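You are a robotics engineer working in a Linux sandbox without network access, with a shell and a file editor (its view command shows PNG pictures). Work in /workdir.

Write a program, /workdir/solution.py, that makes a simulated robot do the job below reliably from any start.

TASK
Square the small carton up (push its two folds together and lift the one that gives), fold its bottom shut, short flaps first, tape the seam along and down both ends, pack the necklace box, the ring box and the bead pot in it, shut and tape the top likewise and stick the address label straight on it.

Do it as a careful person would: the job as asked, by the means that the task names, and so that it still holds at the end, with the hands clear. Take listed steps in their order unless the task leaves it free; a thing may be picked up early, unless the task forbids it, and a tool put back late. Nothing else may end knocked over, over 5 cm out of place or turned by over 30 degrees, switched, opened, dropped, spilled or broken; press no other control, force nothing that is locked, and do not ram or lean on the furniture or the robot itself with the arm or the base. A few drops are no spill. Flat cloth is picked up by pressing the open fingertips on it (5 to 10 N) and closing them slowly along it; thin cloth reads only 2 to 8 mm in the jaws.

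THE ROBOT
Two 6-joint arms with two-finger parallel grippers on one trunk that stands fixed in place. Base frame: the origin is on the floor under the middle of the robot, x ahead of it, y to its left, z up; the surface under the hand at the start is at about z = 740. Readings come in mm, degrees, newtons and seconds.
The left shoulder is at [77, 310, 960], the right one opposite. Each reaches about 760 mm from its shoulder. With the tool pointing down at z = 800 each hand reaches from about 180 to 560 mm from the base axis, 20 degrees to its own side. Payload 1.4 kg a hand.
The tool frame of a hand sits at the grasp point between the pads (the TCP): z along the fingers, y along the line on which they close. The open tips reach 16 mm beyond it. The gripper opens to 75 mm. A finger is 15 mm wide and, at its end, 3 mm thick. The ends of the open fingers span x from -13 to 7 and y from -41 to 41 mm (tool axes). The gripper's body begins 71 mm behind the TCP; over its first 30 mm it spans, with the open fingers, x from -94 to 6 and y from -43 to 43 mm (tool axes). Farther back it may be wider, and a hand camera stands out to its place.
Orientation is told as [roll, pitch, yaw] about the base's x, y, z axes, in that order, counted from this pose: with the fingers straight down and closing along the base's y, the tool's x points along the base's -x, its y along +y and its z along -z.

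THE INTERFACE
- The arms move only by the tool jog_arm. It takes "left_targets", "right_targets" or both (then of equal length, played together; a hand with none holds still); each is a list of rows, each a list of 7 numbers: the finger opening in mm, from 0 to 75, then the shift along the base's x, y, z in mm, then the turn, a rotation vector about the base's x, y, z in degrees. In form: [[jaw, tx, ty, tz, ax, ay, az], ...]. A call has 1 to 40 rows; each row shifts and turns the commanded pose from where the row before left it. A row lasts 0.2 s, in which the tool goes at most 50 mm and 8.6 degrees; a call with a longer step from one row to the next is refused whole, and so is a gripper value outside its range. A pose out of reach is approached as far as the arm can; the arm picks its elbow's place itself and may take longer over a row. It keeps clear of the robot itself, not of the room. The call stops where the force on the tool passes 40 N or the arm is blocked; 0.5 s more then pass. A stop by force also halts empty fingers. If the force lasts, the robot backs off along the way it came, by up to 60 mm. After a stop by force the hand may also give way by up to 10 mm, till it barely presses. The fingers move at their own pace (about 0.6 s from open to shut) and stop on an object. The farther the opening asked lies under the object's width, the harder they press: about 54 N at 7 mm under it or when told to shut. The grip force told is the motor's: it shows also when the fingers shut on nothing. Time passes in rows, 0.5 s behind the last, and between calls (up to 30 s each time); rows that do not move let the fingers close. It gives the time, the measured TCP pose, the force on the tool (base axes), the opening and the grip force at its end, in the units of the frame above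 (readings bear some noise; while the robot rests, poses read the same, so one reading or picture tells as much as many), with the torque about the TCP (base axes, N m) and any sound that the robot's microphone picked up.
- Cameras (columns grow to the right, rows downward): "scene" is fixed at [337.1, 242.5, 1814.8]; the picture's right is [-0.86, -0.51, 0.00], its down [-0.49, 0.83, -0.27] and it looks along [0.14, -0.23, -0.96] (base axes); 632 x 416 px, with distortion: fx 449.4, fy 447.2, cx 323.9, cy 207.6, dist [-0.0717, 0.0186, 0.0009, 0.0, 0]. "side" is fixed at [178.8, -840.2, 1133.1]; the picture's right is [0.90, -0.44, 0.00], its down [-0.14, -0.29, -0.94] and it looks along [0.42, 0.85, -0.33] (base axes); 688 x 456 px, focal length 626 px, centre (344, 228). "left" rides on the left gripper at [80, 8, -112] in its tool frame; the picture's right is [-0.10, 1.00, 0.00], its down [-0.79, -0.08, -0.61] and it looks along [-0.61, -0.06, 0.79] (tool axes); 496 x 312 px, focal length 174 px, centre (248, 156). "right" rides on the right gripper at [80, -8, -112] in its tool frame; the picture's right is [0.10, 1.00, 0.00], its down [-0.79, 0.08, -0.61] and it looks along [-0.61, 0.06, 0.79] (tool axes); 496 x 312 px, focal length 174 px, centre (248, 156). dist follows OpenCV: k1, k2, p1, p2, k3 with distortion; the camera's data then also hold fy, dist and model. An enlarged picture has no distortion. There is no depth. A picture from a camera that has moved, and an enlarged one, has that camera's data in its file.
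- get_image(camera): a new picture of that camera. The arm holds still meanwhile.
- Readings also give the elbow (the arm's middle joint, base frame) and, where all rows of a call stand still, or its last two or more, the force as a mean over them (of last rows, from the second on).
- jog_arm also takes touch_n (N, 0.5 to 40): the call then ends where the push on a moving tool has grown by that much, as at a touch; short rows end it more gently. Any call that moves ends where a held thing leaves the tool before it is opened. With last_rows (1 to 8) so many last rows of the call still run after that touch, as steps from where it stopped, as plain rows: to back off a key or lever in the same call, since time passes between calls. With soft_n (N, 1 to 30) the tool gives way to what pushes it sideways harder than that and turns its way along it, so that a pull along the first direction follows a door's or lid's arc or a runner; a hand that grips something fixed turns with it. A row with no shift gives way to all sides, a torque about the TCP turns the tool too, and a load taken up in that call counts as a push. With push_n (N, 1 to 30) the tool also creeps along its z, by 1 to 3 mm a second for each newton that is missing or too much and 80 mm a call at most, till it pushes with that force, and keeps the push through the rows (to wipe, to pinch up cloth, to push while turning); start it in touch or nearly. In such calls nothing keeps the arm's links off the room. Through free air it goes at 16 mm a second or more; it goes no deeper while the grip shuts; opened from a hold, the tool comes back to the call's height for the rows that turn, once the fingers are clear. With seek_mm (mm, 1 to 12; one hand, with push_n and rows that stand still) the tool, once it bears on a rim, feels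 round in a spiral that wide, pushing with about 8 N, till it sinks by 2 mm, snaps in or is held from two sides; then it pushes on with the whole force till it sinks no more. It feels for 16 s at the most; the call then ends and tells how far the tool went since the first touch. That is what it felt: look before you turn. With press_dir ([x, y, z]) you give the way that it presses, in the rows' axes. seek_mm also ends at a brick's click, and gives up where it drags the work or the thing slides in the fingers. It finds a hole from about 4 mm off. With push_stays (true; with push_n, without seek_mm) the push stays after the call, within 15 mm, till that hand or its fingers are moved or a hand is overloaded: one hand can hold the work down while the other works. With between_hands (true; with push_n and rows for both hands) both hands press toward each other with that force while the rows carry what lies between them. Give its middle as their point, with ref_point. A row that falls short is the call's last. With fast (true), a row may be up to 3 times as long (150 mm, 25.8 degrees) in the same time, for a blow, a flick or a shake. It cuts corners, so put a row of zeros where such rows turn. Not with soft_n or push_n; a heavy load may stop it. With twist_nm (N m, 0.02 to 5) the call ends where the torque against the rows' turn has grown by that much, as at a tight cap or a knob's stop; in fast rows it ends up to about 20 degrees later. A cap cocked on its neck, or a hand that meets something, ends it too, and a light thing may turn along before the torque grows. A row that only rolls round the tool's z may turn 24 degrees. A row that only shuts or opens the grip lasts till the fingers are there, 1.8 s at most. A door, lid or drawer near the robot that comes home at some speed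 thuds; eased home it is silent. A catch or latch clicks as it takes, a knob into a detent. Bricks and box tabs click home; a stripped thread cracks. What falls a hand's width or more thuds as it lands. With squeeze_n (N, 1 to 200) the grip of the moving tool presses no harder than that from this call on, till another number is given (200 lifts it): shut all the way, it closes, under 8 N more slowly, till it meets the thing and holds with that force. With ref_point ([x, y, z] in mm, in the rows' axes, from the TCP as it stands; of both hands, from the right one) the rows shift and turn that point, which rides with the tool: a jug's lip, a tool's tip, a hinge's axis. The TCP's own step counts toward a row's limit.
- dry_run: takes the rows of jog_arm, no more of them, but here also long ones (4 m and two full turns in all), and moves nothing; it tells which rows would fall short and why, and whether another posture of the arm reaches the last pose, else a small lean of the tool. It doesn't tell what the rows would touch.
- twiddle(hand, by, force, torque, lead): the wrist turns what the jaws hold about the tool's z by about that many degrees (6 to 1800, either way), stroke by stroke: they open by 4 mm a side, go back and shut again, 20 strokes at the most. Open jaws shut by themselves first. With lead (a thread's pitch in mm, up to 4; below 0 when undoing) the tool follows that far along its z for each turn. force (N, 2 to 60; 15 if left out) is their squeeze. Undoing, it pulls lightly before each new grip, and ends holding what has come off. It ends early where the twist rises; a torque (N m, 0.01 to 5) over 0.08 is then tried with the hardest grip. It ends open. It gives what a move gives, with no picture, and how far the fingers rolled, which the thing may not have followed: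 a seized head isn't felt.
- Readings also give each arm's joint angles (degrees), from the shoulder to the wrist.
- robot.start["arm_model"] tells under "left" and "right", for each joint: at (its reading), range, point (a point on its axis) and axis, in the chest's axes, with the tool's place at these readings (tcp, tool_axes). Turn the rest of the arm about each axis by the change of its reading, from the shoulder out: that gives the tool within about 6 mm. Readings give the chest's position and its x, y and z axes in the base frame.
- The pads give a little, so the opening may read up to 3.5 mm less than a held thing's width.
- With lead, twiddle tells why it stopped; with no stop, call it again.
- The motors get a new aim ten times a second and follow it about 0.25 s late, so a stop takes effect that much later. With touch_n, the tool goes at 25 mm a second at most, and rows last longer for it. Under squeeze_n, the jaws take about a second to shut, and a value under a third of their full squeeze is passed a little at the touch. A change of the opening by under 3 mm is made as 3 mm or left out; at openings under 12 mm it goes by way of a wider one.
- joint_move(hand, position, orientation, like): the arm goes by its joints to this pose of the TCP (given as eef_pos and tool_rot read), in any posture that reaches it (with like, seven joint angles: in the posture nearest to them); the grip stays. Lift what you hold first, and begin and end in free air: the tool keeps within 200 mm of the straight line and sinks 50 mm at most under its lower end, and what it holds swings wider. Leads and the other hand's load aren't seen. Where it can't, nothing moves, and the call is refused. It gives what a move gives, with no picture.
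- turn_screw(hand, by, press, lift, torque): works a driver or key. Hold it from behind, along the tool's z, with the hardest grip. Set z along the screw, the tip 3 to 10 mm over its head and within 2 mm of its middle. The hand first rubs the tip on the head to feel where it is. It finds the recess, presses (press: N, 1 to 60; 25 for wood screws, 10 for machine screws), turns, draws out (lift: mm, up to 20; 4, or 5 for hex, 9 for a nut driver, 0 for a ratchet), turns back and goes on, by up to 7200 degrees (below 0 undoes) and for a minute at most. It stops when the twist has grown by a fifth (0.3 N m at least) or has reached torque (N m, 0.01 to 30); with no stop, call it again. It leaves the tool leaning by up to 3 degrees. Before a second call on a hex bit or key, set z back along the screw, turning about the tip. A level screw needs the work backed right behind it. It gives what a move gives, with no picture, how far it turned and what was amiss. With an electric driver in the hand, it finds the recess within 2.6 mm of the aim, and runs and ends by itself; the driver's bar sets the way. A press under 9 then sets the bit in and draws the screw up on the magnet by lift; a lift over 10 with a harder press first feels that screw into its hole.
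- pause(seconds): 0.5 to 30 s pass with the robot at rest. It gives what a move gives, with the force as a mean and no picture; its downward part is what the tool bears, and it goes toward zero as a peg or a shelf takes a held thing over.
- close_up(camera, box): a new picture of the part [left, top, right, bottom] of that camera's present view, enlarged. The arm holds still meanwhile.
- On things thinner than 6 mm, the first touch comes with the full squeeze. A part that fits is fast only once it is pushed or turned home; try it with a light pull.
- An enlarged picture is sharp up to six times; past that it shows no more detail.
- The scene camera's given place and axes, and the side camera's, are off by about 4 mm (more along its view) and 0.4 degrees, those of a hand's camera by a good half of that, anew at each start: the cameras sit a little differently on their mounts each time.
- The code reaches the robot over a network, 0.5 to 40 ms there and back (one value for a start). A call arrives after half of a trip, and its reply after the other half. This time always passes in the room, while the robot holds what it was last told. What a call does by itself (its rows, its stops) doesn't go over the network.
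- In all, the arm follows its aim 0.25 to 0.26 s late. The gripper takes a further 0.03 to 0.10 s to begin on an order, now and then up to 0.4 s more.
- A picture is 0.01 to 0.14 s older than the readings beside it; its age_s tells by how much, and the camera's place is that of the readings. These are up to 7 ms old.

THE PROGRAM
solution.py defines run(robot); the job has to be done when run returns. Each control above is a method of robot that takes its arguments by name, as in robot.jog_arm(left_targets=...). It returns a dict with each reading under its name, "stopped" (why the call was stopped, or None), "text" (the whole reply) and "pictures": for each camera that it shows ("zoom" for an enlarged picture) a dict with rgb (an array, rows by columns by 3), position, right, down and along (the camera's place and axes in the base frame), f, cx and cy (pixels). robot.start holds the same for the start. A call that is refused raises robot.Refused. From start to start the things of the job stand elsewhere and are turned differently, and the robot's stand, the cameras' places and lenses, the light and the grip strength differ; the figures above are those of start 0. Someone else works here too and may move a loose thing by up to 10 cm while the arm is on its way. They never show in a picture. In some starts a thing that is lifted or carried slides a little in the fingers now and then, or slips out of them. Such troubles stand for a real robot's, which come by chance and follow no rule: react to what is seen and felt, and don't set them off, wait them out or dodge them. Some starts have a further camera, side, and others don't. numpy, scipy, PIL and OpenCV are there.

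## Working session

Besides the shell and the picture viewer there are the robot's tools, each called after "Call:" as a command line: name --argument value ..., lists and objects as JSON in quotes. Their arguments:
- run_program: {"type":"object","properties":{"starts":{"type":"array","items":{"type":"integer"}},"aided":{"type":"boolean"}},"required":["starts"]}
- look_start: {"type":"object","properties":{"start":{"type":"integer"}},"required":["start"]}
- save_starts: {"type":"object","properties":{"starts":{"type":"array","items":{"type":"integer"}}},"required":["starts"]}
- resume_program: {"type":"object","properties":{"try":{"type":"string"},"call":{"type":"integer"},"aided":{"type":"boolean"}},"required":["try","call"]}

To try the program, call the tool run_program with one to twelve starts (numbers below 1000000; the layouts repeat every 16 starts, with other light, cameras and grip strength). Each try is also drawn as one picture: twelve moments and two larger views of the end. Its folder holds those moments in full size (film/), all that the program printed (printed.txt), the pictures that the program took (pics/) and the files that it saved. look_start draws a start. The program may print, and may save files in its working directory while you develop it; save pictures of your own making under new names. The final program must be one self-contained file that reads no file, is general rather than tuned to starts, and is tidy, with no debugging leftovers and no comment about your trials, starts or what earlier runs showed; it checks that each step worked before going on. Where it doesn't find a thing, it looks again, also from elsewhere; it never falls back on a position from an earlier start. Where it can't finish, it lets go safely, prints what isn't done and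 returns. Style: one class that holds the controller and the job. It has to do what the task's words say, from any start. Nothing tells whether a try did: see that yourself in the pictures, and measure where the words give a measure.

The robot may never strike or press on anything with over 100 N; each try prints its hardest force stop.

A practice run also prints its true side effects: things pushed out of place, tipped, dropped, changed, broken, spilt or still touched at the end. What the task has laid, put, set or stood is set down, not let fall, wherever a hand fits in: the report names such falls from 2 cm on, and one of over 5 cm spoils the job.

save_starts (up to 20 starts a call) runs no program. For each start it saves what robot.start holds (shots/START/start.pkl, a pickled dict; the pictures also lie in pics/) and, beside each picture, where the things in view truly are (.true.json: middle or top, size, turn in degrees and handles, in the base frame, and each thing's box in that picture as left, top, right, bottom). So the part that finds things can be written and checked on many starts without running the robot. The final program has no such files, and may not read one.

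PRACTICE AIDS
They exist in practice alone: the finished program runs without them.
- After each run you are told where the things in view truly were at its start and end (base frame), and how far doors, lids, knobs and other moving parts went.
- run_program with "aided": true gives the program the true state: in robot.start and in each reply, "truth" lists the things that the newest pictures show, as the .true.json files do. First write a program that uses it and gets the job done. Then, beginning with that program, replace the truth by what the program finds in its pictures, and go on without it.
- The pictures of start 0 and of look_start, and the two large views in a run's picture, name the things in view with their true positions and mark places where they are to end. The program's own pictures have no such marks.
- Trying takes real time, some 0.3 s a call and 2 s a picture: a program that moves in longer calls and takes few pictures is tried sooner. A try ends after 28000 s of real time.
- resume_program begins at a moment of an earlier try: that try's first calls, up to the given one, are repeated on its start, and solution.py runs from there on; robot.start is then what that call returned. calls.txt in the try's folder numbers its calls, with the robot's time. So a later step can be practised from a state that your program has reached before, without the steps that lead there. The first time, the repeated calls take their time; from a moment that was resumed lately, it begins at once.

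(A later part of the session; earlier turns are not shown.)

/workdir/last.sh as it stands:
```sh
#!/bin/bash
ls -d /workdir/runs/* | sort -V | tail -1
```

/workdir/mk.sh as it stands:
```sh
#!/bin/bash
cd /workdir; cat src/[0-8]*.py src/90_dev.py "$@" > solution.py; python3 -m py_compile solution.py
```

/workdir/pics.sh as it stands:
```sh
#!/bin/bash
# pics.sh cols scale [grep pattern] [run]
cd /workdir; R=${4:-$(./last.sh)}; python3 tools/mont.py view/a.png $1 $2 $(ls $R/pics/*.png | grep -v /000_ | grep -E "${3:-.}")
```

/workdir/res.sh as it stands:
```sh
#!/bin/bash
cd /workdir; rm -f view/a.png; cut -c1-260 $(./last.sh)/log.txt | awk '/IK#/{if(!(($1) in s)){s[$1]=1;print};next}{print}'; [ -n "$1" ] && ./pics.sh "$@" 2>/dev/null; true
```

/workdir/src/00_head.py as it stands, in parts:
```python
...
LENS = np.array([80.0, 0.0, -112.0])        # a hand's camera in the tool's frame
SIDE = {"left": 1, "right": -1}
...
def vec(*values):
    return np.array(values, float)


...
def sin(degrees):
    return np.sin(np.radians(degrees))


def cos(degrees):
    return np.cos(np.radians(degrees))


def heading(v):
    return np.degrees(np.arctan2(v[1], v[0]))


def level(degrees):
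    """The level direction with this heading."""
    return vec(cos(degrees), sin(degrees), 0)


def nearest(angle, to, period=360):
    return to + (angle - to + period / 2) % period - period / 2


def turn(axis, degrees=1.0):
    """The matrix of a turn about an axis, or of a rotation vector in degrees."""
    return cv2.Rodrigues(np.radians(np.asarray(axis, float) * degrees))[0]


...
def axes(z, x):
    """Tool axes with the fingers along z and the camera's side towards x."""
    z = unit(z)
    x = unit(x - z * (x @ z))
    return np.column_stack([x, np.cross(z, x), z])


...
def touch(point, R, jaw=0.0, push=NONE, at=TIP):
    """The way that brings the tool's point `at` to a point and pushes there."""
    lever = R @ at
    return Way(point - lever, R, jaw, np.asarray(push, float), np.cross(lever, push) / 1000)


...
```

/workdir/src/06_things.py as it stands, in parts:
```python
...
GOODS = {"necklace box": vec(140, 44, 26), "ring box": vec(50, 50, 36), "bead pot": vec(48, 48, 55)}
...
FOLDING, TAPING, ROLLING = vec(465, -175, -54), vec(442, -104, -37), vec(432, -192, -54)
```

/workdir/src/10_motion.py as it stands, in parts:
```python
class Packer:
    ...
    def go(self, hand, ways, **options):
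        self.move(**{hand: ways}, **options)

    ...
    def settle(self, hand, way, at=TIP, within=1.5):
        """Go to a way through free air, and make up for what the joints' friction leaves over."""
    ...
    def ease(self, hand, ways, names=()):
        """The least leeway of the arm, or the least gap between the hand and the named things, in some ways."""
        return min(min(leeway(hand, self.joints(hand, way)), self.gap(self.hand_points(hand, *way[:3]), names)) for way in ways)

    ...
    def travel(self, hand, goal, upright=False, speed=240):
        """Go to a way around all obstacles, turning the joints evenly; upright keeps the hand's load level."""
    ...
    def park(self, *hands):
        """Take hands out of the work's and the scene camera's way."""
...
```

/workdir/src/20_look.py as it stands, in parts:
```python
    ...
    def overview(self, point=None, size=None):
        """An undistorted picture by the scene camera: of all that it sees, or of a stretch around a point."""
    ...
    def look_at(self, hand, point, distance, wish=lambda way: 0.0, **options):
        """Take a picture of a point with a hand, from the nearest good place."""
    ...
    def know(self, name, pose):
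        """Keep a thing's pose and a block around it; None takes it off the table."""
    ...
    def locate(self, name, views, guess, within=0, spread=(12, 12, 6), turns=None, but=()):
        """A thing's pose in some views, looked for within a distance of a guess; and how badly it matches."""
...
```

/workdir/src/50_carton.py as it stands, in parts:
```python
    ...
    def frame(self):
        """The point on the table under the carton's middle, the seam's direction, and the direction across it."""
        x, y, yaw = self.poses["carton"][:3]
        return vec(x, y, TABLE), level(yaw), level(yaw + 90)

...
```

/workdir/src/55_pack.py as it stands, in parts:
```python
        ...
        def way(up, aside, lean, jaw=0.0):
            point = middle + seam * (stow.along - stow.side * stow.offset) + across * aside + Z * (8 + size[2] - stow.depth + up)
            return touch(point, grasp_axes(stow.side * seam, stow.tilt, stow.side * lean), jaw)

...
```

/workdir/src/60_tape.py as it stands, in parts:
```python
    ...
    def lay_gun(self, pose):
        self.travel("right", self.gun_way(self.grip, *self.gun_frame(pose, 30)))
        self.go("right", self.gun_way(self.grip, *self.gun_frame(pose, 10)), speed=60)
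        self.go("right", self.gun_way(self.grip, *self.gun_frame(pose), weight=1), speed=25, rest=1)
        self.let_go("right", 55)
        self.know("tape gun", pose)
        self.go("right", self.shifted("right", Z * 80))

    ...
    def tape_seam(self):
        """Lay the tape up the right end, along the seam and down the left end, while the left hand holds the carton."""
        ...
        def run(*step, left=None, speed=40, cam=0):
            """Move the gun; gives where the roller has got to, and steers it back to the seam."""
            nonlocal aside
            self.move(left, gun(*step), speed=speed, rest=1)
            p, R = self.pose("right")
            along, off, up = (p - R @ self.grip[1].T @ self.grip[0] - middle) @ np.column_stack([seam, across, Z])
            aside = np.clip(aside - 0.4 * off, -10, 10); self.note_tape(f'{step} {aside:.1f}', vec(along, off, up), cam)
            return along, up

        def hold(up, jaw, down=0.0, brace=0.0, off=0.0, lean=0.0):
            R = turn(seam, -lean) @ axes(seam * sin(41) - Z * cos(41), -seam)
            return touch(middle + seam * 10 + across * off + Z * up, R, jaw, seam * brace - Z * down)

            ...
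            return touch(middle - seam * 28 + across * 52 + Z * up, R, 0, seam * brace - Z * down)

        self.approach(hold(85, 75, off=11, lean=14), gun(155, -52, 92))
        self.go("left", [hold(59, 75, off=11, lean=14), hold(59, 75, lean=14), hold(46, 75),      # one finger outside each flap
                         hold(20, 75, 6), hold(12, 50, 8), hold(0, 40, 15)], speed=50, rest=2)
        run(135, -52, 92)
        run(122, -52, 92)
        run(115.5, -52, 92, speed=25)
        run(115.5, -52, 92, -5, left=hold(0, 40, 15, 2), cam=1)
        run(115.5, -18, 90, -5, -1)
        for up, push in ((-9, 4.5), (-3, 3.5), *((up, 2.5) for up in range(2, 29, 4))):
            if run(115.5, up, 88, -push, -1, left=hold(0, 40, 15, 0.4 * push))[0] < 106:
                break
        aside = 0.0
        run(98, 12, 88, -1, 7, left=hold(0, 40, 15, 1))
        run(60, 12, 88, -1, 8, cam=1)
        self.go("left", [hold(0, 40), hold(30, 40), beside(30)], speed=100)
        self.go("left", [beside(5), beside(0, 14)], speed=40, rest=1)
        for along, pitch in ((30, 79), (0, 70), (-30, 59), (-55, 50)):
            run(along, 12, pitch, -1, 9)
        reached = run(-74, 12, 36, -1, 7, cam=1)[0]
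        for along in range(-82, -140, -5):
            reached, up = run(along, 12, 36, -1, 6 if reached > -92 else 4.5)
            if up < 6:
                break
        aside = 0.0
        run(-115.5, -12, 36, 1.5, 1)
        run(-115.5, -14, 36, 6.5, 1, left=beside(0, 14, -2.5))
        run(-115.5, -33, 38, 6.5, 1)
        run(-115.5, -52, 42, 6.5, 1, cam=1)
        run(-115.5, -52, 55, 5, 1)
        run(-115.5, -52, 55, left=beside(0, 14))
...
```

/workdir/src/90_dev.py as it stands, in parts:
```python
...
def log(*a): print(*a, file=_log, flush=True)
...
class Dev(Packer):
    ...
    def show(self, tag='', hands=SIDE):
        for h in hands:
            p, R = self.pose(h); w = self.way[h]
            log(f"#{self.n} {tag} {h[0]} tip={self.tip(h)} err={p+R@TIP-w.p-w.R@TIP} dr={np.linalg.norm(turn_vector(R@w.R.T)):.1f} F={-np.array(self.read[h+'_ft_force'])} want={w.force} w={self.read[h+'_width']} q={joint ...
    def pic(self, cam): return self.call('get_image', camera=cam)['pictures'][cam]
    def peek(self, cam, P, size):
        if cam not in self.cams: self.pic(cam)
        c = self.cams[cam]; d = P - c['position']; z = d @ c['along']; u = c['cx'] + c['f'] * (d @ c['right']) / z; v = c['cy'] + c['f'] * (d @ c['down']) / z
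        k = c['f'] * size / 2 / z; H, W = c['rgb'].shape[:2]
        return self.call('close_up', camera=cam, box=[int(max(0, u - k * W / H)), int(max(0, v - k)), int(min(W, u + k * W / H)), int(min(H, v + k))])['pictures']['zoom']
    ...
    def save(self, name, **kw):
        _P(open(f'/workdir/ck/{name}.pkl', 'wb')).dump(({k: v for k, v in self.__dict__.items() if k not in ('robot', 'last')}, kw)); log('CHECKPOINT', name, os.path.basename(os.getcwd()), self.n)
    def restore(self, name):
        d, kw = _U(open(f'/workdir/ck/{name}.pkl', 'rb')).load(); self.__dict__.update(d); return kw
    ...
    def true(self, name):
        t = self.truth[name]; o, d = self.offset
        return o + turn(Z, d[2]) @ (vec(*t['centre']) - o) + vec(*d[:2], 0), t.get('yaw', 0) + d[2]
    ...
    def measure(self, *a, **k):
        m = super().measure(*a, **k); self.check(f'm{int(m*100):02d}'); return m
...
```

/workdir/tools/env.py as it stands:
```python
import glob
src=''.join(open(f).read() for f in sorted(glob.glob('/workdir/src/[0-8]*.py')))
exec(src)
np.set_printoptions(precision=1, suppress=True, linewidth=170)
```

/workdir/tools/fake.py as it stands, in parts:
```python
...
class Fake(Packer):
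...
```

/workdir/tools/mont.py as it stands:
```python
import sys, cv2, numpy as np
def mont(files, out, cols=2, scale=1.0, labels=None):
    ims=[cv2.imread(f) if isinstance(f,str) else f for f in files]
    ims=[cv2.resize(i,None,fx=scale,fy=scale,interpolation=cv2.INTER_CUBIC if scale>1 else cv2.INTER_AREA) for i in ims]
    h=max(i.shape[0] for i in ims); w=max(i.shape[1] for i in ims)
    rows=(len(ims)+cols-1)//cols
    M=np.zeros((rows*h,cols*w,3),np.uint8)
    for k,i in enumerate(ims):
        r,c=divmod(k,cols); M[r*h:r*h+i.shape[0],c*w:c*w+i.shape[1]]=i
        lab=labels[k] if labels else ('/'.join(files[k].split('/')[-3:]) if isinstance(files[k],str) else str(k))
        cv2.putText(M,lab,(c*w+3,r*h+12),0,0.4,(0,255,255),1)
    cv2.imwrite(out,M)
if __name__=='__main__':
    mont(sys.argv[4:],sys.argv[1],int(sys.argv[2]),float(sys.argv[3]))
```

View /workdir/view/a.png

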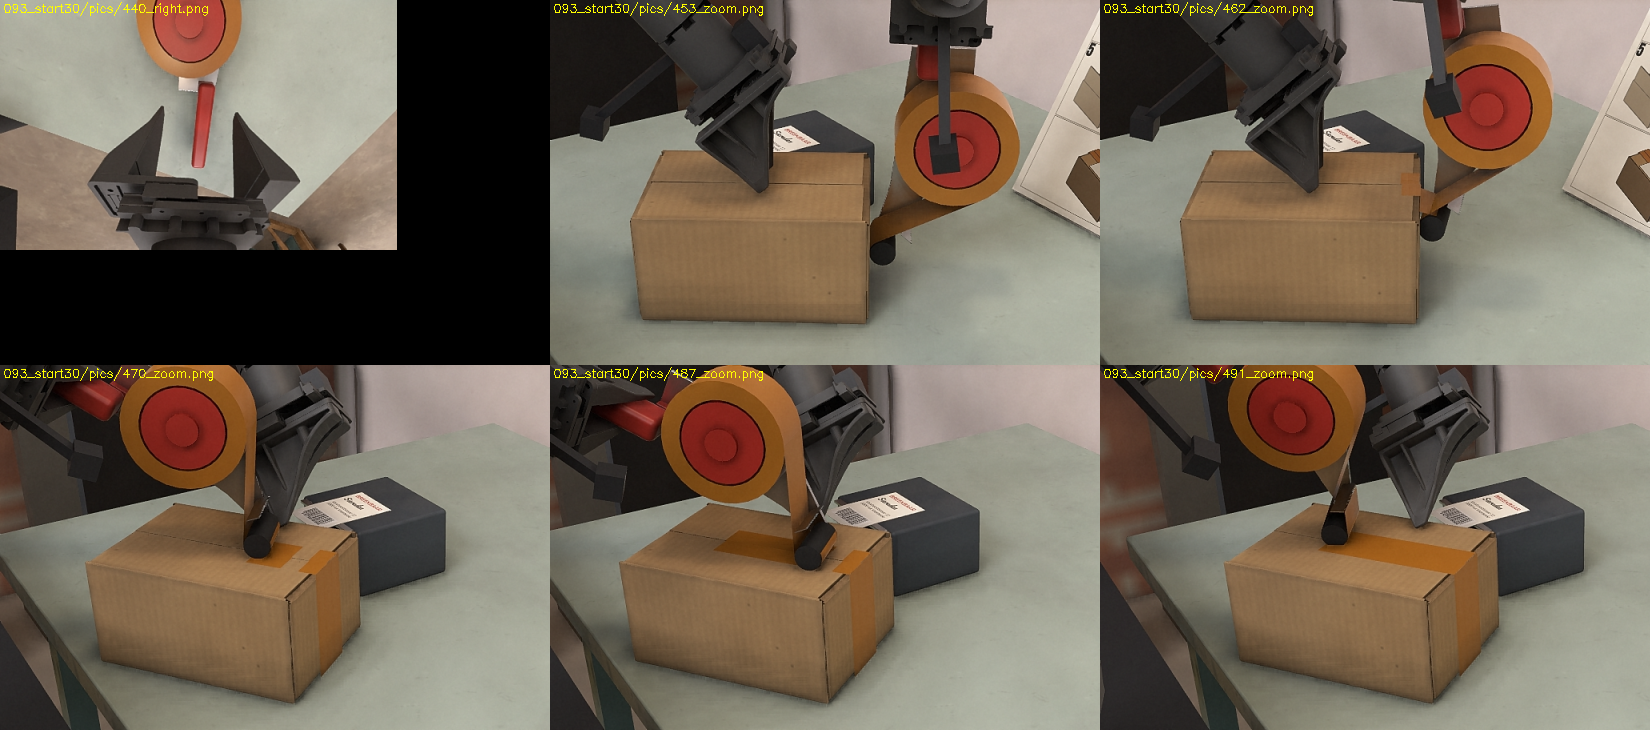

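```bash
cd /workdir && cat > tools/sub.py <<'EOF'
def sub(f,a,b):
    f='/workdir/src/'+f; s=open(f).read(); assert s.count(a)==1,(f,s.count(a),a); open(f,'w').write(s.replace(a,b))
EOF
python3 - <<'EOF'
exec(open('/workdir/tools/sub.py').read())
sub('60_tape.py','''        run(115.5, -52, 92, -5, left=hold(0, 40, 15, 2), cam=1)
        run(115.5, -18, 90, -5, -1)
        for up, push in ((-9, 4.5), (-3, 3.5), *((up, 2.5) for up in range(2, 29, 4))):
            if run(115.5, up, 88, -push, -1, left=hold(0, 40, 15, 0.4 * push))[0] < 106:
                break
        aside = 0.0
        run(98, 12, 88, -1, 7, left=hold(0, 40, 15, 1))
        run(60, 12, 88, -1, 8, cam=1)
''','''        run(115.5, -52, 92, -5, left=hold(0, 40, 15, 2), cam=1)
        wall = run(115.5, -18, 90, -5, -1, cam=1)[0]
        for up, push in ((-9, 4.5), (-3, 3.5), *((up, 2.5) for up in range(2, 33, 4))):
            reached, height = run(wall, up, 88, -push, -1, left=hold(0, 40, 15, 0.4 * push))
            if reached < wall - 6:
                break
        for step in range(5):
            if run(wall - 8 - 7 * step, height + 4, 88, -2.5, 0.5)[0] < wall - 17:
                break
        aside = 0.0
        run(wall - 27, height, 88, -1, 4, left=hold(0, 40, 15, 1))
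        run(60, 12, 88, -1, 8, cam=1)
''')
sub('60_tape.py','''        reached = run(-74, 12, 36, -1, 7, cam=1)[0]
''','''        reached, top = run(-74, 12, 36, -1, 7, cam=1)
''')
sub('60_tape.py','if up < 6:','if up < top - 9:')
EOF
cat > dev/e44.py <<'EOF'
def main(c,n):
    p=c.restore('tgun'+n)['p']
    c.tape_seam(); c.lay_gun(p); c.measure(1,1); c.save('shut'+n)
EOF
./mk.sh dev/e44.py
```

```text
(no output)
```

Call:
resume_program --try "093_start30" --call 389 --aided true

```text
start 30: the program ran to its end; ended at 1014 s after 50 calls; force stops 0; side effects: none; picture: runs/094_start30/film.png
truly, at the start (base frame, mm): small carton middle [424.0, -192.0, 742.0], turned -79.0 degrees; necklace box middle [420.0, 10.0, 753.0], turned -94.0 degrees; small carton inside top [380.0, -200.0, 813.0], turned -79.0 degrees; ring box middle [277.0, -38.0, 758.0], turned -146.0 degrees; bead pot middle [398.0, 134.0, 767.0], turned 72.0 degrees; address label middle [538.0, 30.0, 815.0], turned -90.0 degrees; small carton front bottom flap middle [339.0, -208.0, 742.0], turned to 0.0 degrees (shut 90.0, open 0.0); small carton left bottom flap middle [337.0, -178.0, 748.0], turned to 0.0 degrees (shut 90.0, open 0.0); small carton back bottom flap middle [365.0, -345.0, 751.0], turned to 0.0 degrees (shut 90.0, open 0.0); small carton right bottom flap middle [375.0, -374.0, 744.0], turned to -0.0 degrees (shut 90.0, open 0.0); small carton left wall middle [418.0, -162.0, 748.0], turned to 2.0 degrees (shut 90.0, open 0.0); small carton back wall middle [450.0, -329.0, 751.0], turned to 178.0 degrees (shut 90.0, open 0.0); small carton right wall middle [456.0, -359.0, 744.0], turned to 2.0 degrees (shut 90.0, open 0.0); small carton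 left top flap middle [499.0, -147.0, 748.0], turned to 0.0 degrees (shut 90.0, open 0.0); small carton front top flap middle [509.0, -176.0, 742.0], turned to 0.0 degrees (shut 90.0, open 0.0); small carton back top flap middle [535.0, -313.0, 751.0], turned to 0.0 degrees (shut 90.0, open 0.0)
truly, at the end (base frame, mm): small carton middle [492.0, -43.0, 792.0], turned -36.0 degrees; necklace box middle [464.0, -69.0, 760.0], turned -35.0 degrees; ring box middle [473.0, -145.0, 765.0], turned 55.0 degrees; bead pot middle [427.0, -115.0, 773.0], turned -117.0 degrees; address label middle [538.0, 30.0, 815.0], turned -90.0 degrees; red tape gun middle [448.0, -607.0, 769.0], turned 20.0 degrees
truly, parts that move: small carton front bottom flap turns from 90 (shut) to 0 (open) degrees: 0 at the start, 0 to 90.3 on the way, 90 at the end; small carton left bottom flap turns from 90 (shut) to 0 (open) degrees: 0 at the start, 0 to 89.9 on the way, 89.7 at the end; small carton back bottom flap turns from 90 (shut) to 0 (open) degrees: 0 at the start, 0 to 90.3 on the way, 90 at the end; small carton right bottom flap turns from 90 (shut) to 0 (open) degrees: -0 at the start, -0 to 89.9 on the way, 89.7 at the end; small carton left wall turns from 90 (shut) to 0 (open) degrees: 2 at the start, 2 to 89.3 on the way, 89.3 at the end; small carton back wall turns from 90 (shut) to 0 (open) degrees: 178 at the start, 90.7 to 178 on the way, 90.7 at the end; small carton right wall turns from 90 (shut) to 0 (open) degrees: 2 at the start, 2 to 89.3 on the way, 89.3 at the end; small carton left top flap turns from 90 (shut) to 0 (open) degrees: 0 at the start, -0.7 to 132.9 on the way, 90 at the end
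```

```bash
cd /workdir && ./res.sh 3 0.7 zoom | sed 's/bot(lrfb).*gun err/gun err/'
```

```text
#393 (135, -52, 92) -1.7 [136.6   4.2 -51. ] F [-1.5 -0.3  0.1] 
#394 (122, -52, 92) -2.6 [123.8   2.3 -51.2] F [-1.1 -0.5 -1.3] 
#395 (115.5, -52, 92) -3.3 [117.6   1.7 -50.8] F [-1.5 -0.3 -1.4] 
   !#396 heard: rip
#397 (115.5, -52, 92, -5) -4.2 [111.6   2.3 -49.5] F [-5.2 -0.1 -1. ] c=[492.0, -43.0, 792.0] yaw=-36.0 gun err c [ 0.5 -5.2 -6.6] axis tilt 91 want 90.7
   !#398 heard: snap, rip
#399 (115.5, -18, 90, -5, -1) -5.6 [111.1   3.6 -15. ] F [-3.8  0.6  0.9] c=[492.0, -43.0, 792.0] yaw=-36.0 gun err c [ 0.9 -5.8 -7.2] axis tilt 91 want 91.5
   !#400 heard: rip
#400 (np.float64(111.14147068604406), -9, 88, -4.5, -1) -7.2 [111.3   3.9  -1.7] F [-5.3 -0.3 -0.2] 
#401 (np.float64(111.14147068604406), -3, 88, -3.5, -1) -8.1 [112.1   2.3   2.4] F [-3.5 -0.2  1.5] 
#402 (np.float64(111.14147068604406), 2, 88, -2.5, -1) -9.5 [105.3   3.4  12.4] F [-3.9 -2.1 -2.2] 
#403 (np.float64(111.14147068604406), 6, 88, -2.5, -1) -10.0 [102.8   1.6  14.8] F [ 1.   0.3 -0.4] 
   !#404 heard: rip
#404 (np.float64(103.14147068604406), np.float64(18.80143431711315), 88, -2.5, 0.5) -6.2 [68.4 -9.4 16.5] F [1.6 0.8 0.3] 
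   !#405 heard: rip
#405 (np.float64(84.14147068604406), np.float64(14.801434317113149), 88, -1, 4) -1.0 [67.1  2.6 16.2] F [-1.4 -0.8 -5.9] 
   !#406 heard: rip
#407 (60, 12, 88, -1, 8) -1.7 [56.5  1.5 14.9] F [-2.   0.2 -8.7] c=[492.0, -43.0, 792.0] yaw=-36.0 gun err c [-1.3 -3.3 -4.6] axis tilt 90 want 90.3
   !#410 heard: rip, rip
#410 (30, 12, 79, -1, 9) -3.1 [27.3  3.6 14.4] F [ -1.2   0.3 -11.4] 
   !#411 heard: rip
#411 (0, 12, 70, -1, 9) -4.0 [-3.7  2.2 14.6] F [ -1.6  -2.  -10.2] 
   !#412 heard: rip, rip
#412 (-30, 12, 59, -1, 9) -4.8 [-33.6   2.   13.6] F [ 0.2 -0.7 -9.5] 
   !#413 heard: rip
#413 (-55, 12, 50, -1, 9) -5.0 [-59.2   0.5  13.4] F [ -1.    0.2 -10.1] 
   !#414 heard: rip
#415 (-74, 12, 36, -1, 7) -5.8 [-78.4   2.2  13. ] F [-0.6 -0.1 -9.9] c=[492.0, -43.0, 792.0] yaw=-36.0 gun err c [ 3.5  0.2 -6.5] axis tilt 90 want 91.0
#416 (-82, 12, 36, -1, 6) -6.7 [-86.6   2.1  13.1] F [-0.4  0.4 -5.1] 
#417 (-87, 12, 36, -1, 6) -7.2 [-91.9   1.2  13.4] F [-0.3  0.4 -5.5] 
   !#418 heard: rip
#418 (-92, 12, 36, -1, 6) -7.5 [-97.9   0.7  13.3] F [-1.1  0.6 -4.6] 
#419 (-97, 12, 36, -1, 4.5) -7.6 [-102.2    0.2   13.7] F [-1.6  0.5 -3.4] 
#420 (-102, 12, 36, -1, 4.5) -8.2 [-121.4    1.6    0.5] F [ 0.  -0.4 -2.3] 
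#421 (-115.5, -12, 36, 1.5, 1) -0.6 [-119.2    1.5  -17.2] F [ 1.5  0.3 -1.7] 
   !#422 heard: rip
#422 (-115.5, -14, 36, 6.5, 1) -1.0 [-115.9    1.1  -15.9] F [ 4.2  1.4 -1.9] 
#423 (-115.5, -33, 38, 6.5, 1) -1.9 [-115.6    2.1  -29.2] F [ 6.2  2.  -2.7] 
   !#424 heard: rip, snap, rip
#425 (-115.5, -52, 42, 6.5, 1) -3.0 [-115.     2.8  -47.9] F [ 6.6  0.4 -2.3] c=[492.0, -43.0, 792.0] yaw=-36.0 gun err c [-1.8  1.9 -9.1] axis tilt 90 want 90.7
   !#426 heard: snap
#426 (-115.5, -52, 55, 5, 1) -4.6 [-116.9    3.9  -49.2] F [ 5.1 -1.6 -0.6] 
#427 (-115.5, -52, 55) -6.3 [-119.8    4.3  -48.2] F [ 1.3 -0.2  0.6] 
#429 (-145, -52, 55) -6.4 [-145.9    0.4  -47.6] F [-0.9  0.5 -0.1] c=[492.0, -43.0, 792.0] yaw=-36.0 gun err c [ 0.9 -0.3 -9.2] axis tilt 90 want 91.2
#439 m05 seen [ 446.6 -108.9  -36.4    0.     0.7   90.    90.    90.    90.    90. ] | true [0. 0. 0.] 0 [0. 0. 0.] wall=89.3 bot(lrfb)=[89.7, 89.7, 90.0, 90.0] top=[90.0, 90.0, 90.3, 90.3]
CHECKPOINT shut30 094_start30 439
```

View /workdir/view/a.png

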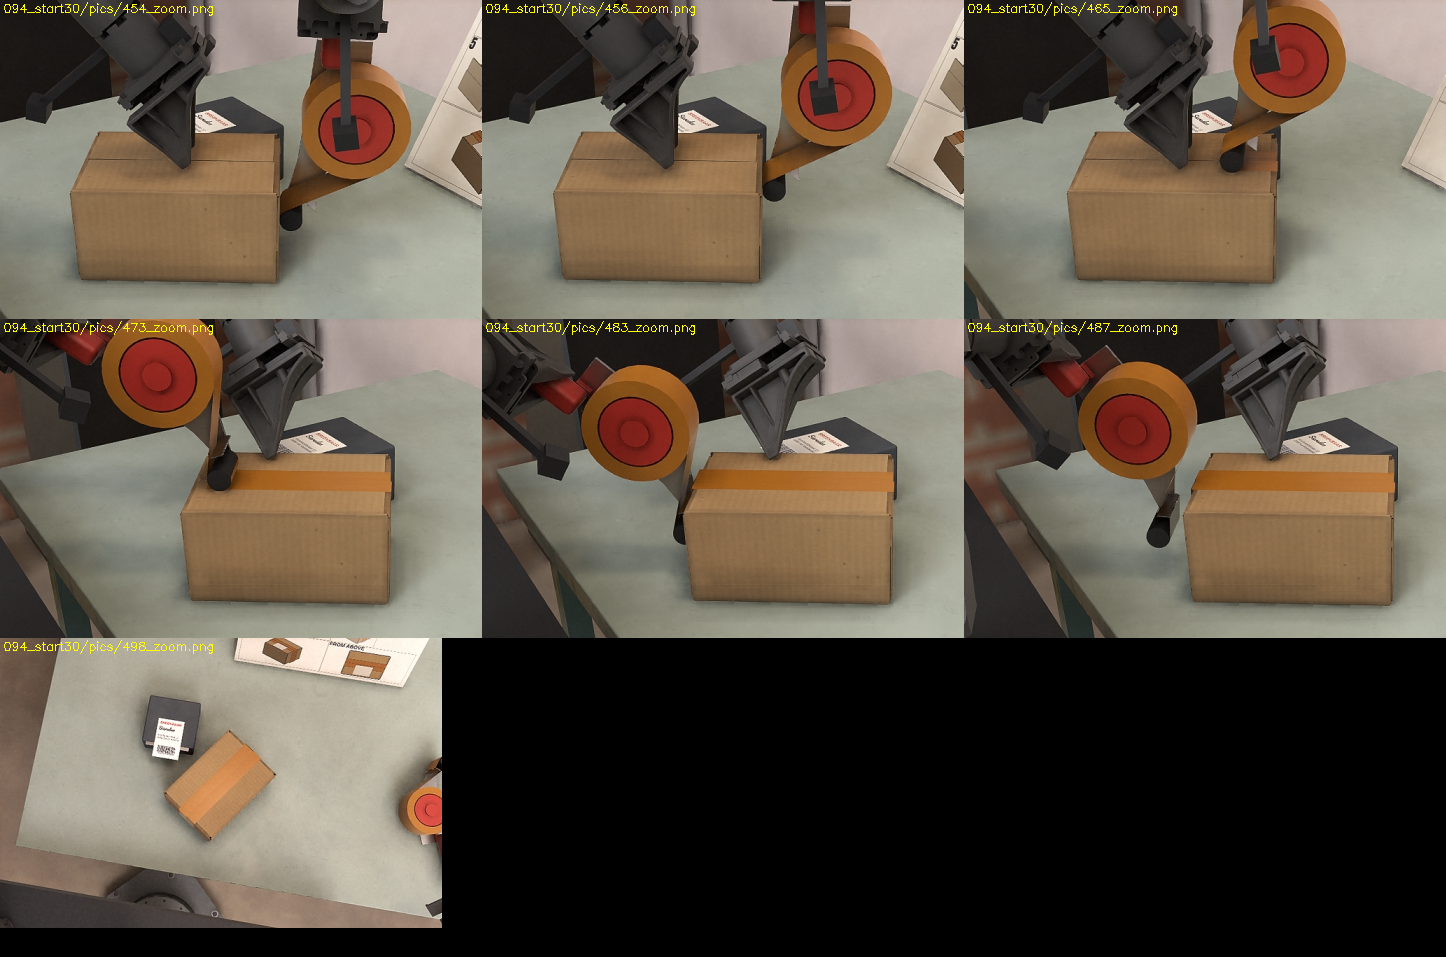

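```bash
cd /workdir && python3 - <<'EOF'
exec(open('/workdir/tools/sub.py').read())
sub('60_tape.py','''            if reached < wall - 6:
                break
        for step in range(5):
            if run(wall - 8 - 7 * step, height + 4, 88, -2.5, 0.5)[0] < wall - 17:
                break
        aside = 0.0
        run(wall - 27, height, 88, -1, 4, left=hold(0, 40, 15, 1))
''','''            if reached < wall - 16:
                break
        aside = 0.0
        run(min(reached, wall - 20), 12, 88, -1, 4, left=hold(0, 40, 15, 1))
''')
sub('60_tape.py',"reached, height = run(wall, up, 88, -push, -1, left=hold(0, 40, 15, 0.4 * push))","reached = run(wall, up, 88, -push, -1, left=hold(0, 40, 15, 0.4 * push))[0]")
sub('60_tape.py',"f'{step} {aside:.1f}'","f'{vec(*step)} {aside:.1f}'")
EOF
cat > dev/e45.py <<'EOF'
def main(c,n):
    c.restore('shut'+n); o,ex,f=c.frame()
    for hand,s in (('left',-1),('right',1)):
        P=o+ex*s*104+Z*55
        c.look_at(hand,P,190,wish=lambda way: 3*(way.p+way.R@LENS-P)@(-s*ex),heights=(15,25,35,45)); c.peek(hand,P,170); log(hand,c.way[hand].p+c.way[hand].R@LENS-P)
        c.park(hand)
    P=vec(*c.true('address label')[0]); c.peek('scene',P,200); c.peek('side',P,200)
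    c.look_at('left',P,170,heights=(30,40,50)); c.peek('left',P,150); c.park('left')
EOF
./mk.sh dev/e45.py
```

```text
(no output)
```

Call:
resume_program --try "094_start30" --call 439 --aided true

```text
start 30: the program ran to its end; ended at 1046 s after 14 calls; force stops 0; side effects: none; picture: runs/095_start30/film.png
truly, at the start (base frame, mm): small carton middle [424.0, -192.0, 742.0], turned -79.0 degrees; necklace box middle [420.0, 10.0, 753.0], turned -94.0 degrees; small carton inside top [380.0, -200.0, 813.0], turned -79.0 degrees; ring box middle [277.0, -38.0, 758.0], turned -146.0 degrees; bead pot middle [398.0, 134.0, 767.0], turned 72.0 degrees; address label middle [538.0, 30.0, 815.0], turned -90.0 degrees; small carton front bottom flap middle [339.0, -208.0, 742.0], turned to 0.0 degrees (shut 90.0, open 0.0); small carton left bottom flap middle [337.0, -178.0, 748.0], turned to 0.0 degrees (shut 90.0, open 0.0); small carton back bottom flap middle [365.0, -345.0, 751.0], turned to 0.0 degrees (shut 90.0, open 0.0); small carton right bottom flap middle [375.0, -374.0, 744.0], turned to -0.0 degrees (shut 90.0, open 0.0); small carton left wall middle [418.0, -162.0, 748.0], turned to 2.0 degrees (shut 90.0, open 0.0); small carton back wall middle [450.0, -329.0, 751.0], turned to 178.0 degrees (shut 90.0, open 0.0); small carton right wall middle [456.0, -359.0, 744.0], turned to 2.0 degrees (shut 90.0, open 0.0); small carton left top flap middle [499.0, -147.0, 748.0], turned to 0.0 degrees (shut 90.0, open 0.0); small carton front top flap middle [509.0, -176.0, 742.0], turned to 0.0 degrees (shut 90.0, open 0.0); small carton back top flap middle [535.0, -313.0, 751.0], turned to 0.0 degrees (shut 90.0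, open 0.0)
truly, at the end (base frame, mm): small carton middle [492.0, -43.0, 792.0], turned -36.0 degrees; address label middle [538.0, 30.0, 815.0], turned -90.0 degrees; red tape gun middle [448.0, -607.0, 769.0], turned 20.0 degrees
truly, parts that move: small carton front bottom flap turns from 90 (shut) to 0 (open) degrees: 0 at the start, 0 to 90.1 on the way, 90 at the end; small carton left bottom flap turns from 90 (shut) to 0 (open) degrees: 0 at the start, 0 to 89.7 on the way, 89.7 at the end; small carton back bottom flap turns from 90 (shut) to 0 (open) degrees: 0 at the start, 0 to 90.1 on the way, 90 at the end; small carton right bottom flap turns from 90 (shut) to 0 (open) degrees: -0 at the start, -0 to -0 on the way, -0 at the end; small carton left wall turns from 90 (shut) to 0 (open) degrees: 2 at the start, 2 to 89.3 on the way, 89.3 at the end; small carton back wall turns from 90 (shut) to 0 (open) degrees: 178 at the start, 90.7 to 178 on the way, 90.7 at the end; small carton right wall turns from 90 (shut) to 0 (open) degrees: 2 at the start, 2 to 89.3 on the way, 89.3 at the end; small carton left top flap turns from 90 (shut) to 0 (open) degrees: 0 at the start, 0 to 90 on the way, 90 at the end
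```

```bash
cd /workdir && ./res.sh 3 1 zoom
```

```text
left [-158.3  132.8   96.4]
right [ -32.4 -183.9  130.8]
```

View /workdir/view/a.png

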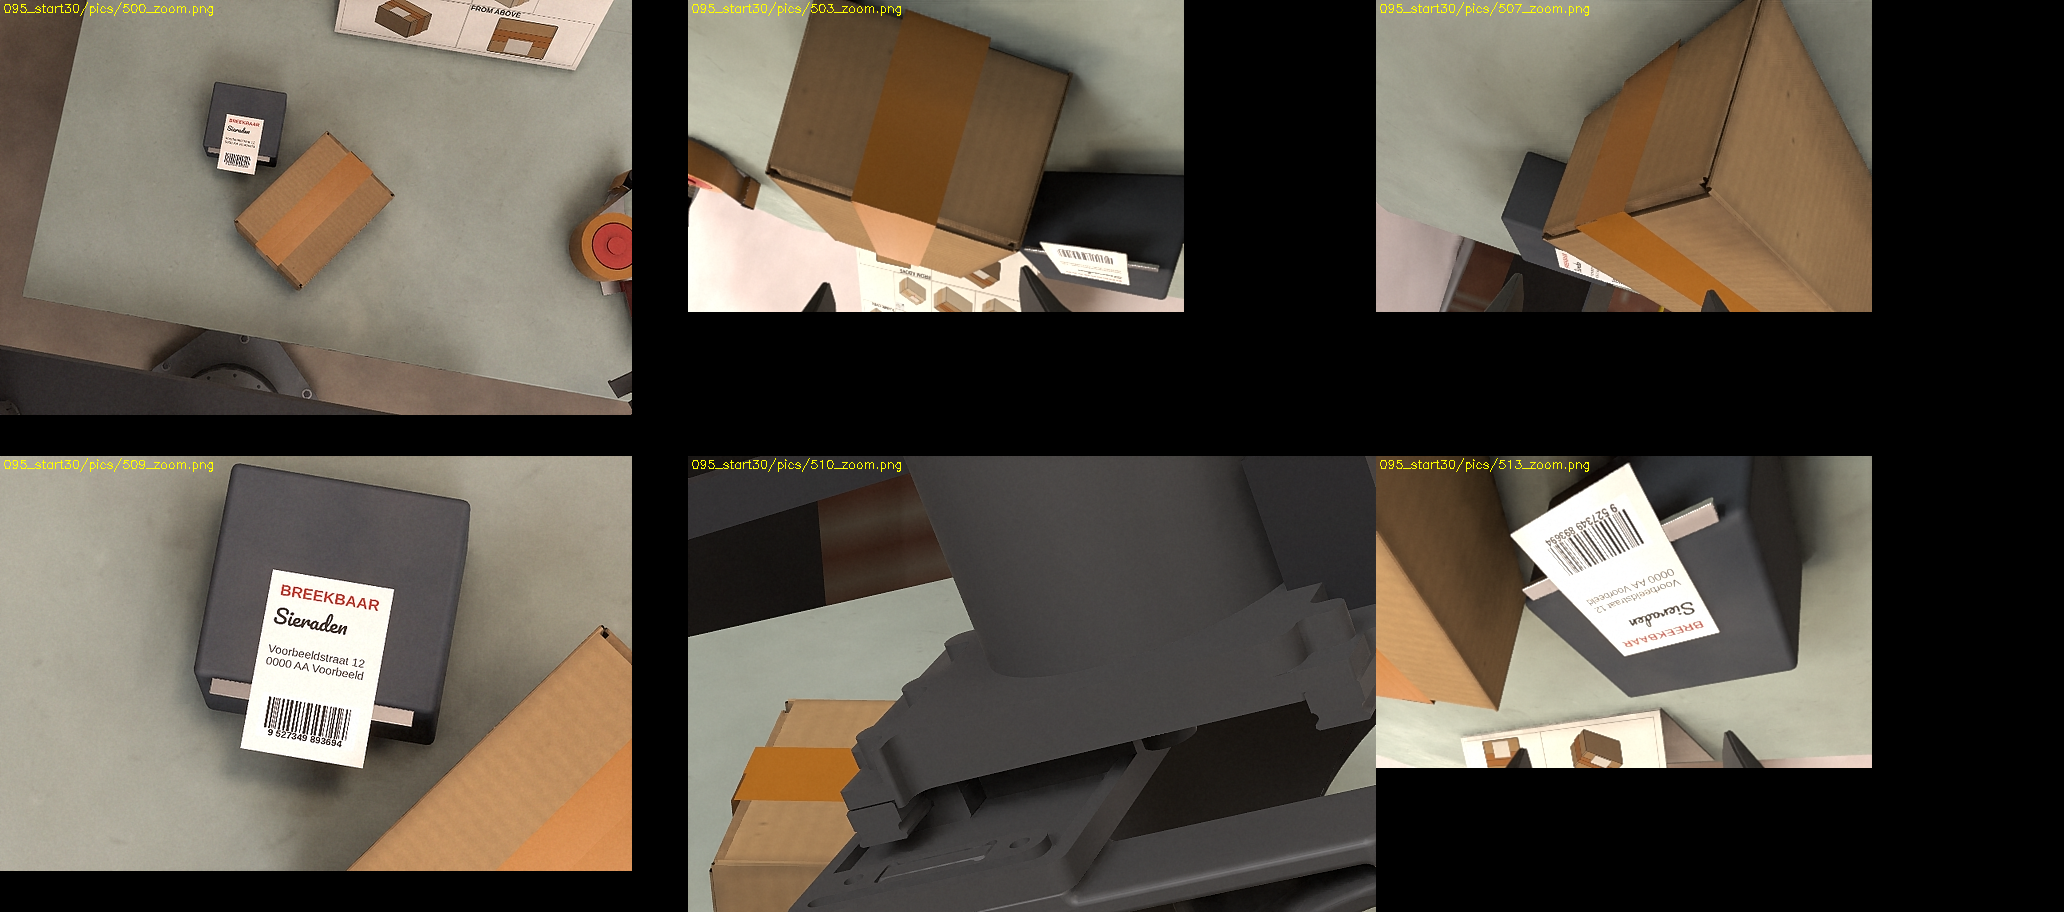

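```bash
cd /workdir && ls view | head -50; ls -d runs/0[0-1]* | head -20; grep -l "card" dev/e*.py | head
```

```text
a.png
b.png
runs/002_start3
runs/003_start4
runs/004_start4
runs/005_start13
runs/006_start15
runs/007_start2
runs/008_start2
runs/009_start2
runs/010_start2
runs/011_start13
runs/012_start2
runs/013_start2
runs/014_start2
runs/015_start15
runs/016_start15
runs/017_start15
runs/018_start15
runs/019_start2
```

```bash
cd /workdir && cat > dev/q4.py <<'EOF'
exec(open('/workdir/tools/fake.py').read())
for n in range(16):
    c=Fake(n); x,y,yaw=c.label
    for g in (*GOODS,'flat carton'): c.know(g,None)
    out=level(yaw-90); P=vec(x,y,815)+out*33
    res=[]
    for st in (TAPING,FOLDING):
      c.know('carton',(*st,0,0,90,90,90,90,90))
      for hand in SIDE:
        best={}
        for pitch,swing,s in product((10,20,30,40,50),(-45,-30,-15,0,15,30,45),(1,-1)):
            f=turn(Z,swing)@-out; z=f*cos(pitch)-Z*sin(pitch); R=axes(z,s*np.cross(Z,f))
            e=c.ease(hand,[touch(P-z*b+Z*u,R,30) for b,u in ((0,0),(40,0),(0,40))],['carton'])
            if e>6: best.setdefault(pitch,set()).add(swing)
        res.append(hand[0]+' '+' '.join(f'{p}:{min(v)}..{max(v)}' for p,v in best.items()))
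    print(n,vec(x,y,yaw+90),' | '.join(res[:2]),'\n        F',' | '.join(res[2:]))
EOF
python3 dev/q4.py | grep -v missing
```

```text
0 [554.  98.  21.] l 20:-45..-45 30:-45..-30 40:-45..15 50:-45..15 | r 10:-30..-30 30:-30..0 40:-15..45 50:-15..45 
        F l 10:-15..-15 20:-45..-15 30:-45..0 40:-45..15 50:-45..15 | r 10:-30..0 20:-30..0 30:-30..45 40:-15..45 50:-15..45
1 [680. -91.  32.] l  | r 30:0..30 40:-15..15 50:-45..15 
        F l 30:-45..-45 40:-45..-45 | r 30:-45..-45 40:-45..15 50:-45..15
2 [660. 131. -30.] l 10:-45..45 20:-30..45 30:-30..45 40:-30..45 50:-15..45 | r 10:30..30 20:30..45 30:45..45 
        F l 10:-45..45 20:-30..45 30:-30..45 40:-30..45 50:-15..45 | r 10:30..45 20:30..45 30:45..45
3 [629.  96. -22.] l 10:-45..15 20:-45..30 30:-45..45 40:-45..45 50:-45..45 | r 10:15..15 20:30..45 30:30..45 40:45..45 50:45..45 
        F l 10:-45..45 20:-45..45 30:-45..45 40:-45..45 50:-45..45 | r 10:15..45 20:30..45 30:30..45 40:45..45 50:45..45
4 [617.  81.  12.] l 10:-45..-30 20:-45..-30 30:-45..-15 40:-45..15 50:-45..0 | r 30:-15..45 40:0..45 50:0..45 
        F l 10:-45..-15 20:-45..0 30:-45..15 40:-45..15 50:-45..0 | r 10:-15..-15 20:-15..45 30:-15..45 40:0..45 50:0..45
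5 [458. 208. -13.] l 10:-45..45 20:-45..45 30:-45..45 40:-45..45 50:-45..45 | r 10:45..45 20:45..45 30:30..45 40:30..45 50:45..45 
        F l 10:-45..45 20:-45..45 30:-45..45 40:-45..45 50:-45..45 | r 10:45..45 20:45..45 30:30..45 40:30..45 50:45..45
6 [535. 241.   2.] l 10:-45..45 20:-45..45 30:-45..45 40:-45..45 50:-45..45 | r 10:0..45 20:15..45 30:30..45 40:30..45 
        F l 10:-45..45 20:-45..45 30:-45..45 40:-45..45 50:-45..45 | r 10:0..45 20:15..45 30:30..45 40:30..45
7 [604. 238. -32.] l 10:-30..0 20:-30..45 30:-30..45 40:-30..45 50:-30..45 | r  
        F l 10:-30..0 20:-30..45 30:-30..45 40:-30..45 50:-30..45 | r 
8 [588.  80.   0.] l 10:-45..-45 20:-45..-15 30:-45..0 40:-45..30 50:-45..30 | r 10:-15..-15 30:0..45 40:0..45 50:15..45 
        F l 10:-45..15 20:-45..15 30:-45..30 40:-45..30 50:-45..30 | r 10:-15..15 20:0..45 30:0..45 40:0..45 50:15..45
9 [583.  46. -21.] l 10:-45..-30 20:-45..-15 30:-45..15 40:-45..15 50:-45..45 | r 30:15..30 40:15..45 50:30..45 
        F l 10:-45..15 20:-45..15 30:-45..15 40:-45..45 50:-45..45 | r 10:0..15 20:15..15 30:15..45 40:15..45 50:30..45
10 [588.  80.   0.] l 10:-45..-45 20:-45..-15 30:-45..0 40:-45..30 50:-45..30 | r 10:-15..-15 30:0..45 40:0..45 50:15..45 
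        F l 10:-45..15 20:-45..15 30:-45..30 40:-45..30 50:-45..30 | r 10:-15..15 20:0..45 30:0..45 40:0..45 50:15..45
11 [556.  36. -37.] l 10:-45..-15 20:-45..15 30:-45..30 40:-45..30 50:-45..30 | r 10:15..15 30:30..45 40:30..45 50:45..45 
        F l 10:-45..45 20:-45..30 30:-45..30 40:-45..30 50:-45..30 | r 10:15..45 20:30..45 30:30..45 40:30..45 50:45..45
12 [570. 131.   9.] l 20:-45..-15 30:-45..30 40:-45..30 50:-45..30 | r 10:-15..-15 20:-15..30 30:0..45 40:0..45 50:15..45 
        F l 10:0..15 20:-45..15 30:-45..30 40:-45..30 50:-45..30 | r 10:-15..15 20:-15..45 30:0..45 40:0..45 50:15..45
13 [622.  99.  12.] l 10:-45..-30 20:-45..0 30:-45..15 40:-45..15 50:-45..15 | r 20:-15..15 30:0..45 40:0..45 50:0..45 
        F l 10:-45..0 20:-45..0 30:-45..15 40:-45..15 50:-45..15 | r 10:-15..30 20:-15..45 30:0..45 40:0..45 50:0..45
14 [538.  30.   0.] l 20:-45..-30 30:-45..-15 40:-45..-15 50:-45..-15 | r 30:-15..0 40:-15..0 50:-15..15 
        F l 20:-45..0 30:-45..-15 40:-45..-15 50:-45..-15 | r 10:-15..0 20:-15..0 30:-15..45 40:-15..45 50:-15..45
15 [586. 186.  11.] l 10:0..15 20:-45..30 30:-45..30 40:-45..45 50:-45..30 | r 10:-15..30 20:0..45 30:15..45 40:15..45 
        F l 10:0..30 20:-45..30 30:-45..30 40:-45..45 50:-45..30 | r 10:-15..45 20:0..45 30:15..45 40:15..45
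```

```bash
cd /workdir && cat > dev/e46.py <<'EOF'
def main(c,n):
    c.restore('shut'+n); o,ex,f=c.frame()
    c.look_at('right',vec(800,-200,860),230,wish=lambda way: 3*(way.p+way.R@LENS)[0]+2*abs((way.p+way.R@LENS)[1]+200),heights=(15,25,35)); c.peek('right',vec(800,-200,860),260)
    fd=c.poses['feeder']; v=c.overview(vec(*fd[:2],815),300)
    pose,m=c.locate('label',[v],fd,70,but=('feeder',)); log(pose,m,c.true('address label'),fd)
    yaw=nearest(pose[2],heading(fd-pose),180); along=level(yaw); P=vec(*pose[:2],815)-along*30
    c.look_at('right',P,240,wish=lambda way: 2*(way.p+way.R@LENS)[1],heights=(25,35))
    fw=level(yaw-30); z=fw*cos(25)-Z*sin(25)
    R=max((axes(z,s*np.cross(Z,fw)) for s in (1,-1)),key=lambda R:c.ease('left',[touch(P,R,36)],['carton']))
    c.travel('left',touch(P-fw*35+Z*25,R,36)); 
    d=c.settle('left',touch(P-fw*28,R,36)); c.go('left',touch(P+d,R,36),speed=50,rest=1); c.show(); c.peek('right',P,130)
    c.go('left',touch(P+d,R,0),rest=4); c.show(); c.peek('right',P,130)
    c.go('left',touch(P+d+Z*15-along*10,R,0),speed=25,rest=1); c.show(); c.peek('right',P,130)
    c.go('left',touch(P+d+Z*60-along*40,R,0),speed=40,rest=1); c.show(); c.peek('right',P+Z*40,160); c.pic('left'); c.peek('scene',P,250)
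    log(c.truth['address label']); c.save('label'+n,R=R,yaw=yaw)
EOF
./mk.sh dev/e46.py
```

```text
(no output)
```

Call:
resume_program --try "094_start30" --call 439 --aided true

```text
start 30: the program ran to its end; ended at 1036 s after 19 calls; force stops 0; side effects: order label is still touched; picture: runs/096_start30/film.png
truly, at the start (base frame, mm): small carton middle [424.0, -192.0, 742.0], turned -79.0 degrees; necklace box middle [420.0, 10.0, 753.0], turned -94.0 degrees; small carton inside top [380.0, -200.0, 813.0], turned -79.0 degrees; ring box middle [277.0, -38.0, 758.0], turned -146.0 degrees; bead pot middle [398.0, 134.0, 767.0], turned 72.0 degrees; address label middle [538.0, 30.0, 815.0], turned -90.0 degrees; small carton front bottom flap middle [339.0, -208.0, 742.0], turned to 0.0 degrees (shut 90.0, open 0.0); small carton left bottom flap middle [337.0, -178.0, 748.0], turned to 0.0 degrees (shut 90.0, open 0.0); small carton back bottom flap middle [365.0, -345.0, 751.0], turned to 0.0 degrees (shut 90.0, open 0.0); small carton right bottom flap middle [375.0, -374.0, 744.0], turned to -0.0 degrees (shut 90.0, open 0.0); small carton left wall middle [418.0, -162.0, 748.0], turned to 2.0 degrees (shut 90.0, open 0.0); small carton back wall middle [450.0, -329.0, 751.0], turned to 178.0 degrees (shut 90.0, open 0.0); small carton right wall middle [456.0, -359.0, 744.0], turned to 2.0 degrees (shut 90.0, open 0.0); small carton left top flap middle [499.0, -147.0, 748.0], turned to 0.0 degrees (shut 90.0, open 0.0); small carton front top flap middle [509.0, -176.0, 742.0], turned to 0.0 degrees (shut 90.0, open 0.0); small carton back top flap middle [535.0, -313.0, 751.0], turned to 0.0 degrees (shut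 90.0, open 0.0)
truly, at the end (base frame, mm): small carton middle [492.0, -43.0, 792.0], turned -36.0 degrees; address label middle [496.0, 31.0, 862.0], turned -95.0 degrees; small carton right top flap middle [504.0, -141.0, 839.0], turned to 90.0 degrees (shut 90.0, open 0.0); small carton front top flap middle [471.0, -72.0, 843.0], turned to 90.3 degrees (shut 90.0, open 0.0); small carton left top flap middle [397.0, -63.0, 839.0], turned to 90.0 degrees (shut 90.0, open 0.0); small carton back top flap middle [430.0, -132.0, 843.0], turned to 90.3 degrees (shut 90.0, open 0.0); small carton right wall middle [533.0, -162.0, 792.0], turned to 89.3 degrees (shut 90.0, open 0.0); small carton left wall middle [368.0, -42.0, 792.0], turned to 89.3 degrees (shut 90.0, open 0.0); label feeder middle [576.0, 30.0, 777.0], turned -90.0 degrees; small carton back wall middle [409.0, -161.0, 792.0], turned to 90.7 degrees (shut 90.0, open 0.0); leaflet middle [877.0, -300.0, 873.0], turned -90.0 degrees
truly, parts that move: small carton front bottom flap turns from 90 (shut) to 0 (open) degrees: 0 at the start, 0 to 0 on the way, 0 at the end; small carton left bottom flap turns from 90 (shut) to 0 (open) degrees: 0 at the start, 0 to 0 on the way, 0 at the end; small carton back bottom flap turns from 90 (shut) to 0 (open) degrees: 0 at the start, 0 to 0 on the way, 0 at the end; small carton right bottom flap turns from 90 (shut) to 0 (open) degrees: -0 at the start, -0 to -0 on the way, -0 at the end; small carton left wall turns from 90 (shut) to 0 (open) degrees: 2 at the start, 2 to 89.3 on the way, 89.3 at the end; small carton back wall turns from 90 (shut) to 0 (open) degrees: 178 at the start, 90.7 to 178 on the way, 90.7 at the end; small carton right wall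 turns from 90 (shut) to 0 (open) degrees: 2 at the start, 2 to 89.3 on the way, 89.3 at the end; small carton left top flap turns from 90 (shut) to 0 (open) degrees: 0 at the start, 0 to 90 on the way, 90 at the end
```

```bash
cd /workdir && ./res.sh >/tmp/r.txt; grep -v " r tip" /tmp/r.txt; python3 tools/mont.py view/a.png 3 1 $(ls $(./last.sh)/pics/*.png | tail -10 | grep -v right.png)
```

```text
[533.2  22.9  -0.3] 0.0125064 (array([534. ,  22.8, 815. ]), np.float64(-90.51021893832677)) [569.6  22.2   0.5]
#449  l tip=[506.2  22.3 816.2] err=[-1.8 -0.2  3.1] dr=0.6 F=[ 0.7 -0.9 -0.7] want=[0. 0. 0.] w=36.1 q=[ 25.  42. 129. -59.  84.  90.]
#451  l tip=[507.2  21.6 819.1] err=[-0.8 -0.8  6. ] dr=1.3 F=[-0.   0.3 -0.5] want=[0. 0. 0.] w=0.4 q=[ 25.  42. 129. -59.  84.  91.]
#453  l tip=[496.6  21.9 828.1] err=[-1.5 -0.6  0. ] dr=0.7 F=[-2.8  0.3  2.1] want=[0. 0. 0.] w=0.4 q=[ 26.  38. 132. -57.  84.  91.]
#455  l tip=[466.6  22.2 874. ] err=[-1.5 -0.4  0.9] dr=0.5 F=[-2.   1.1  1.7] want=[0. 0. 0.] w=0.4 q=[ 28.  24. 139. -51.  86.  91.]
{'name': 'address label', 'centre': [496.0, 31.0, 862.0], 'size': [60.0, 90.0, 0.0], 'yaw': -95.0, 'tilt': 32, 'foot_top_z': [835.0, 889.0], 'n': 458}
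CHECKPOINT label30 096_start30 458
```

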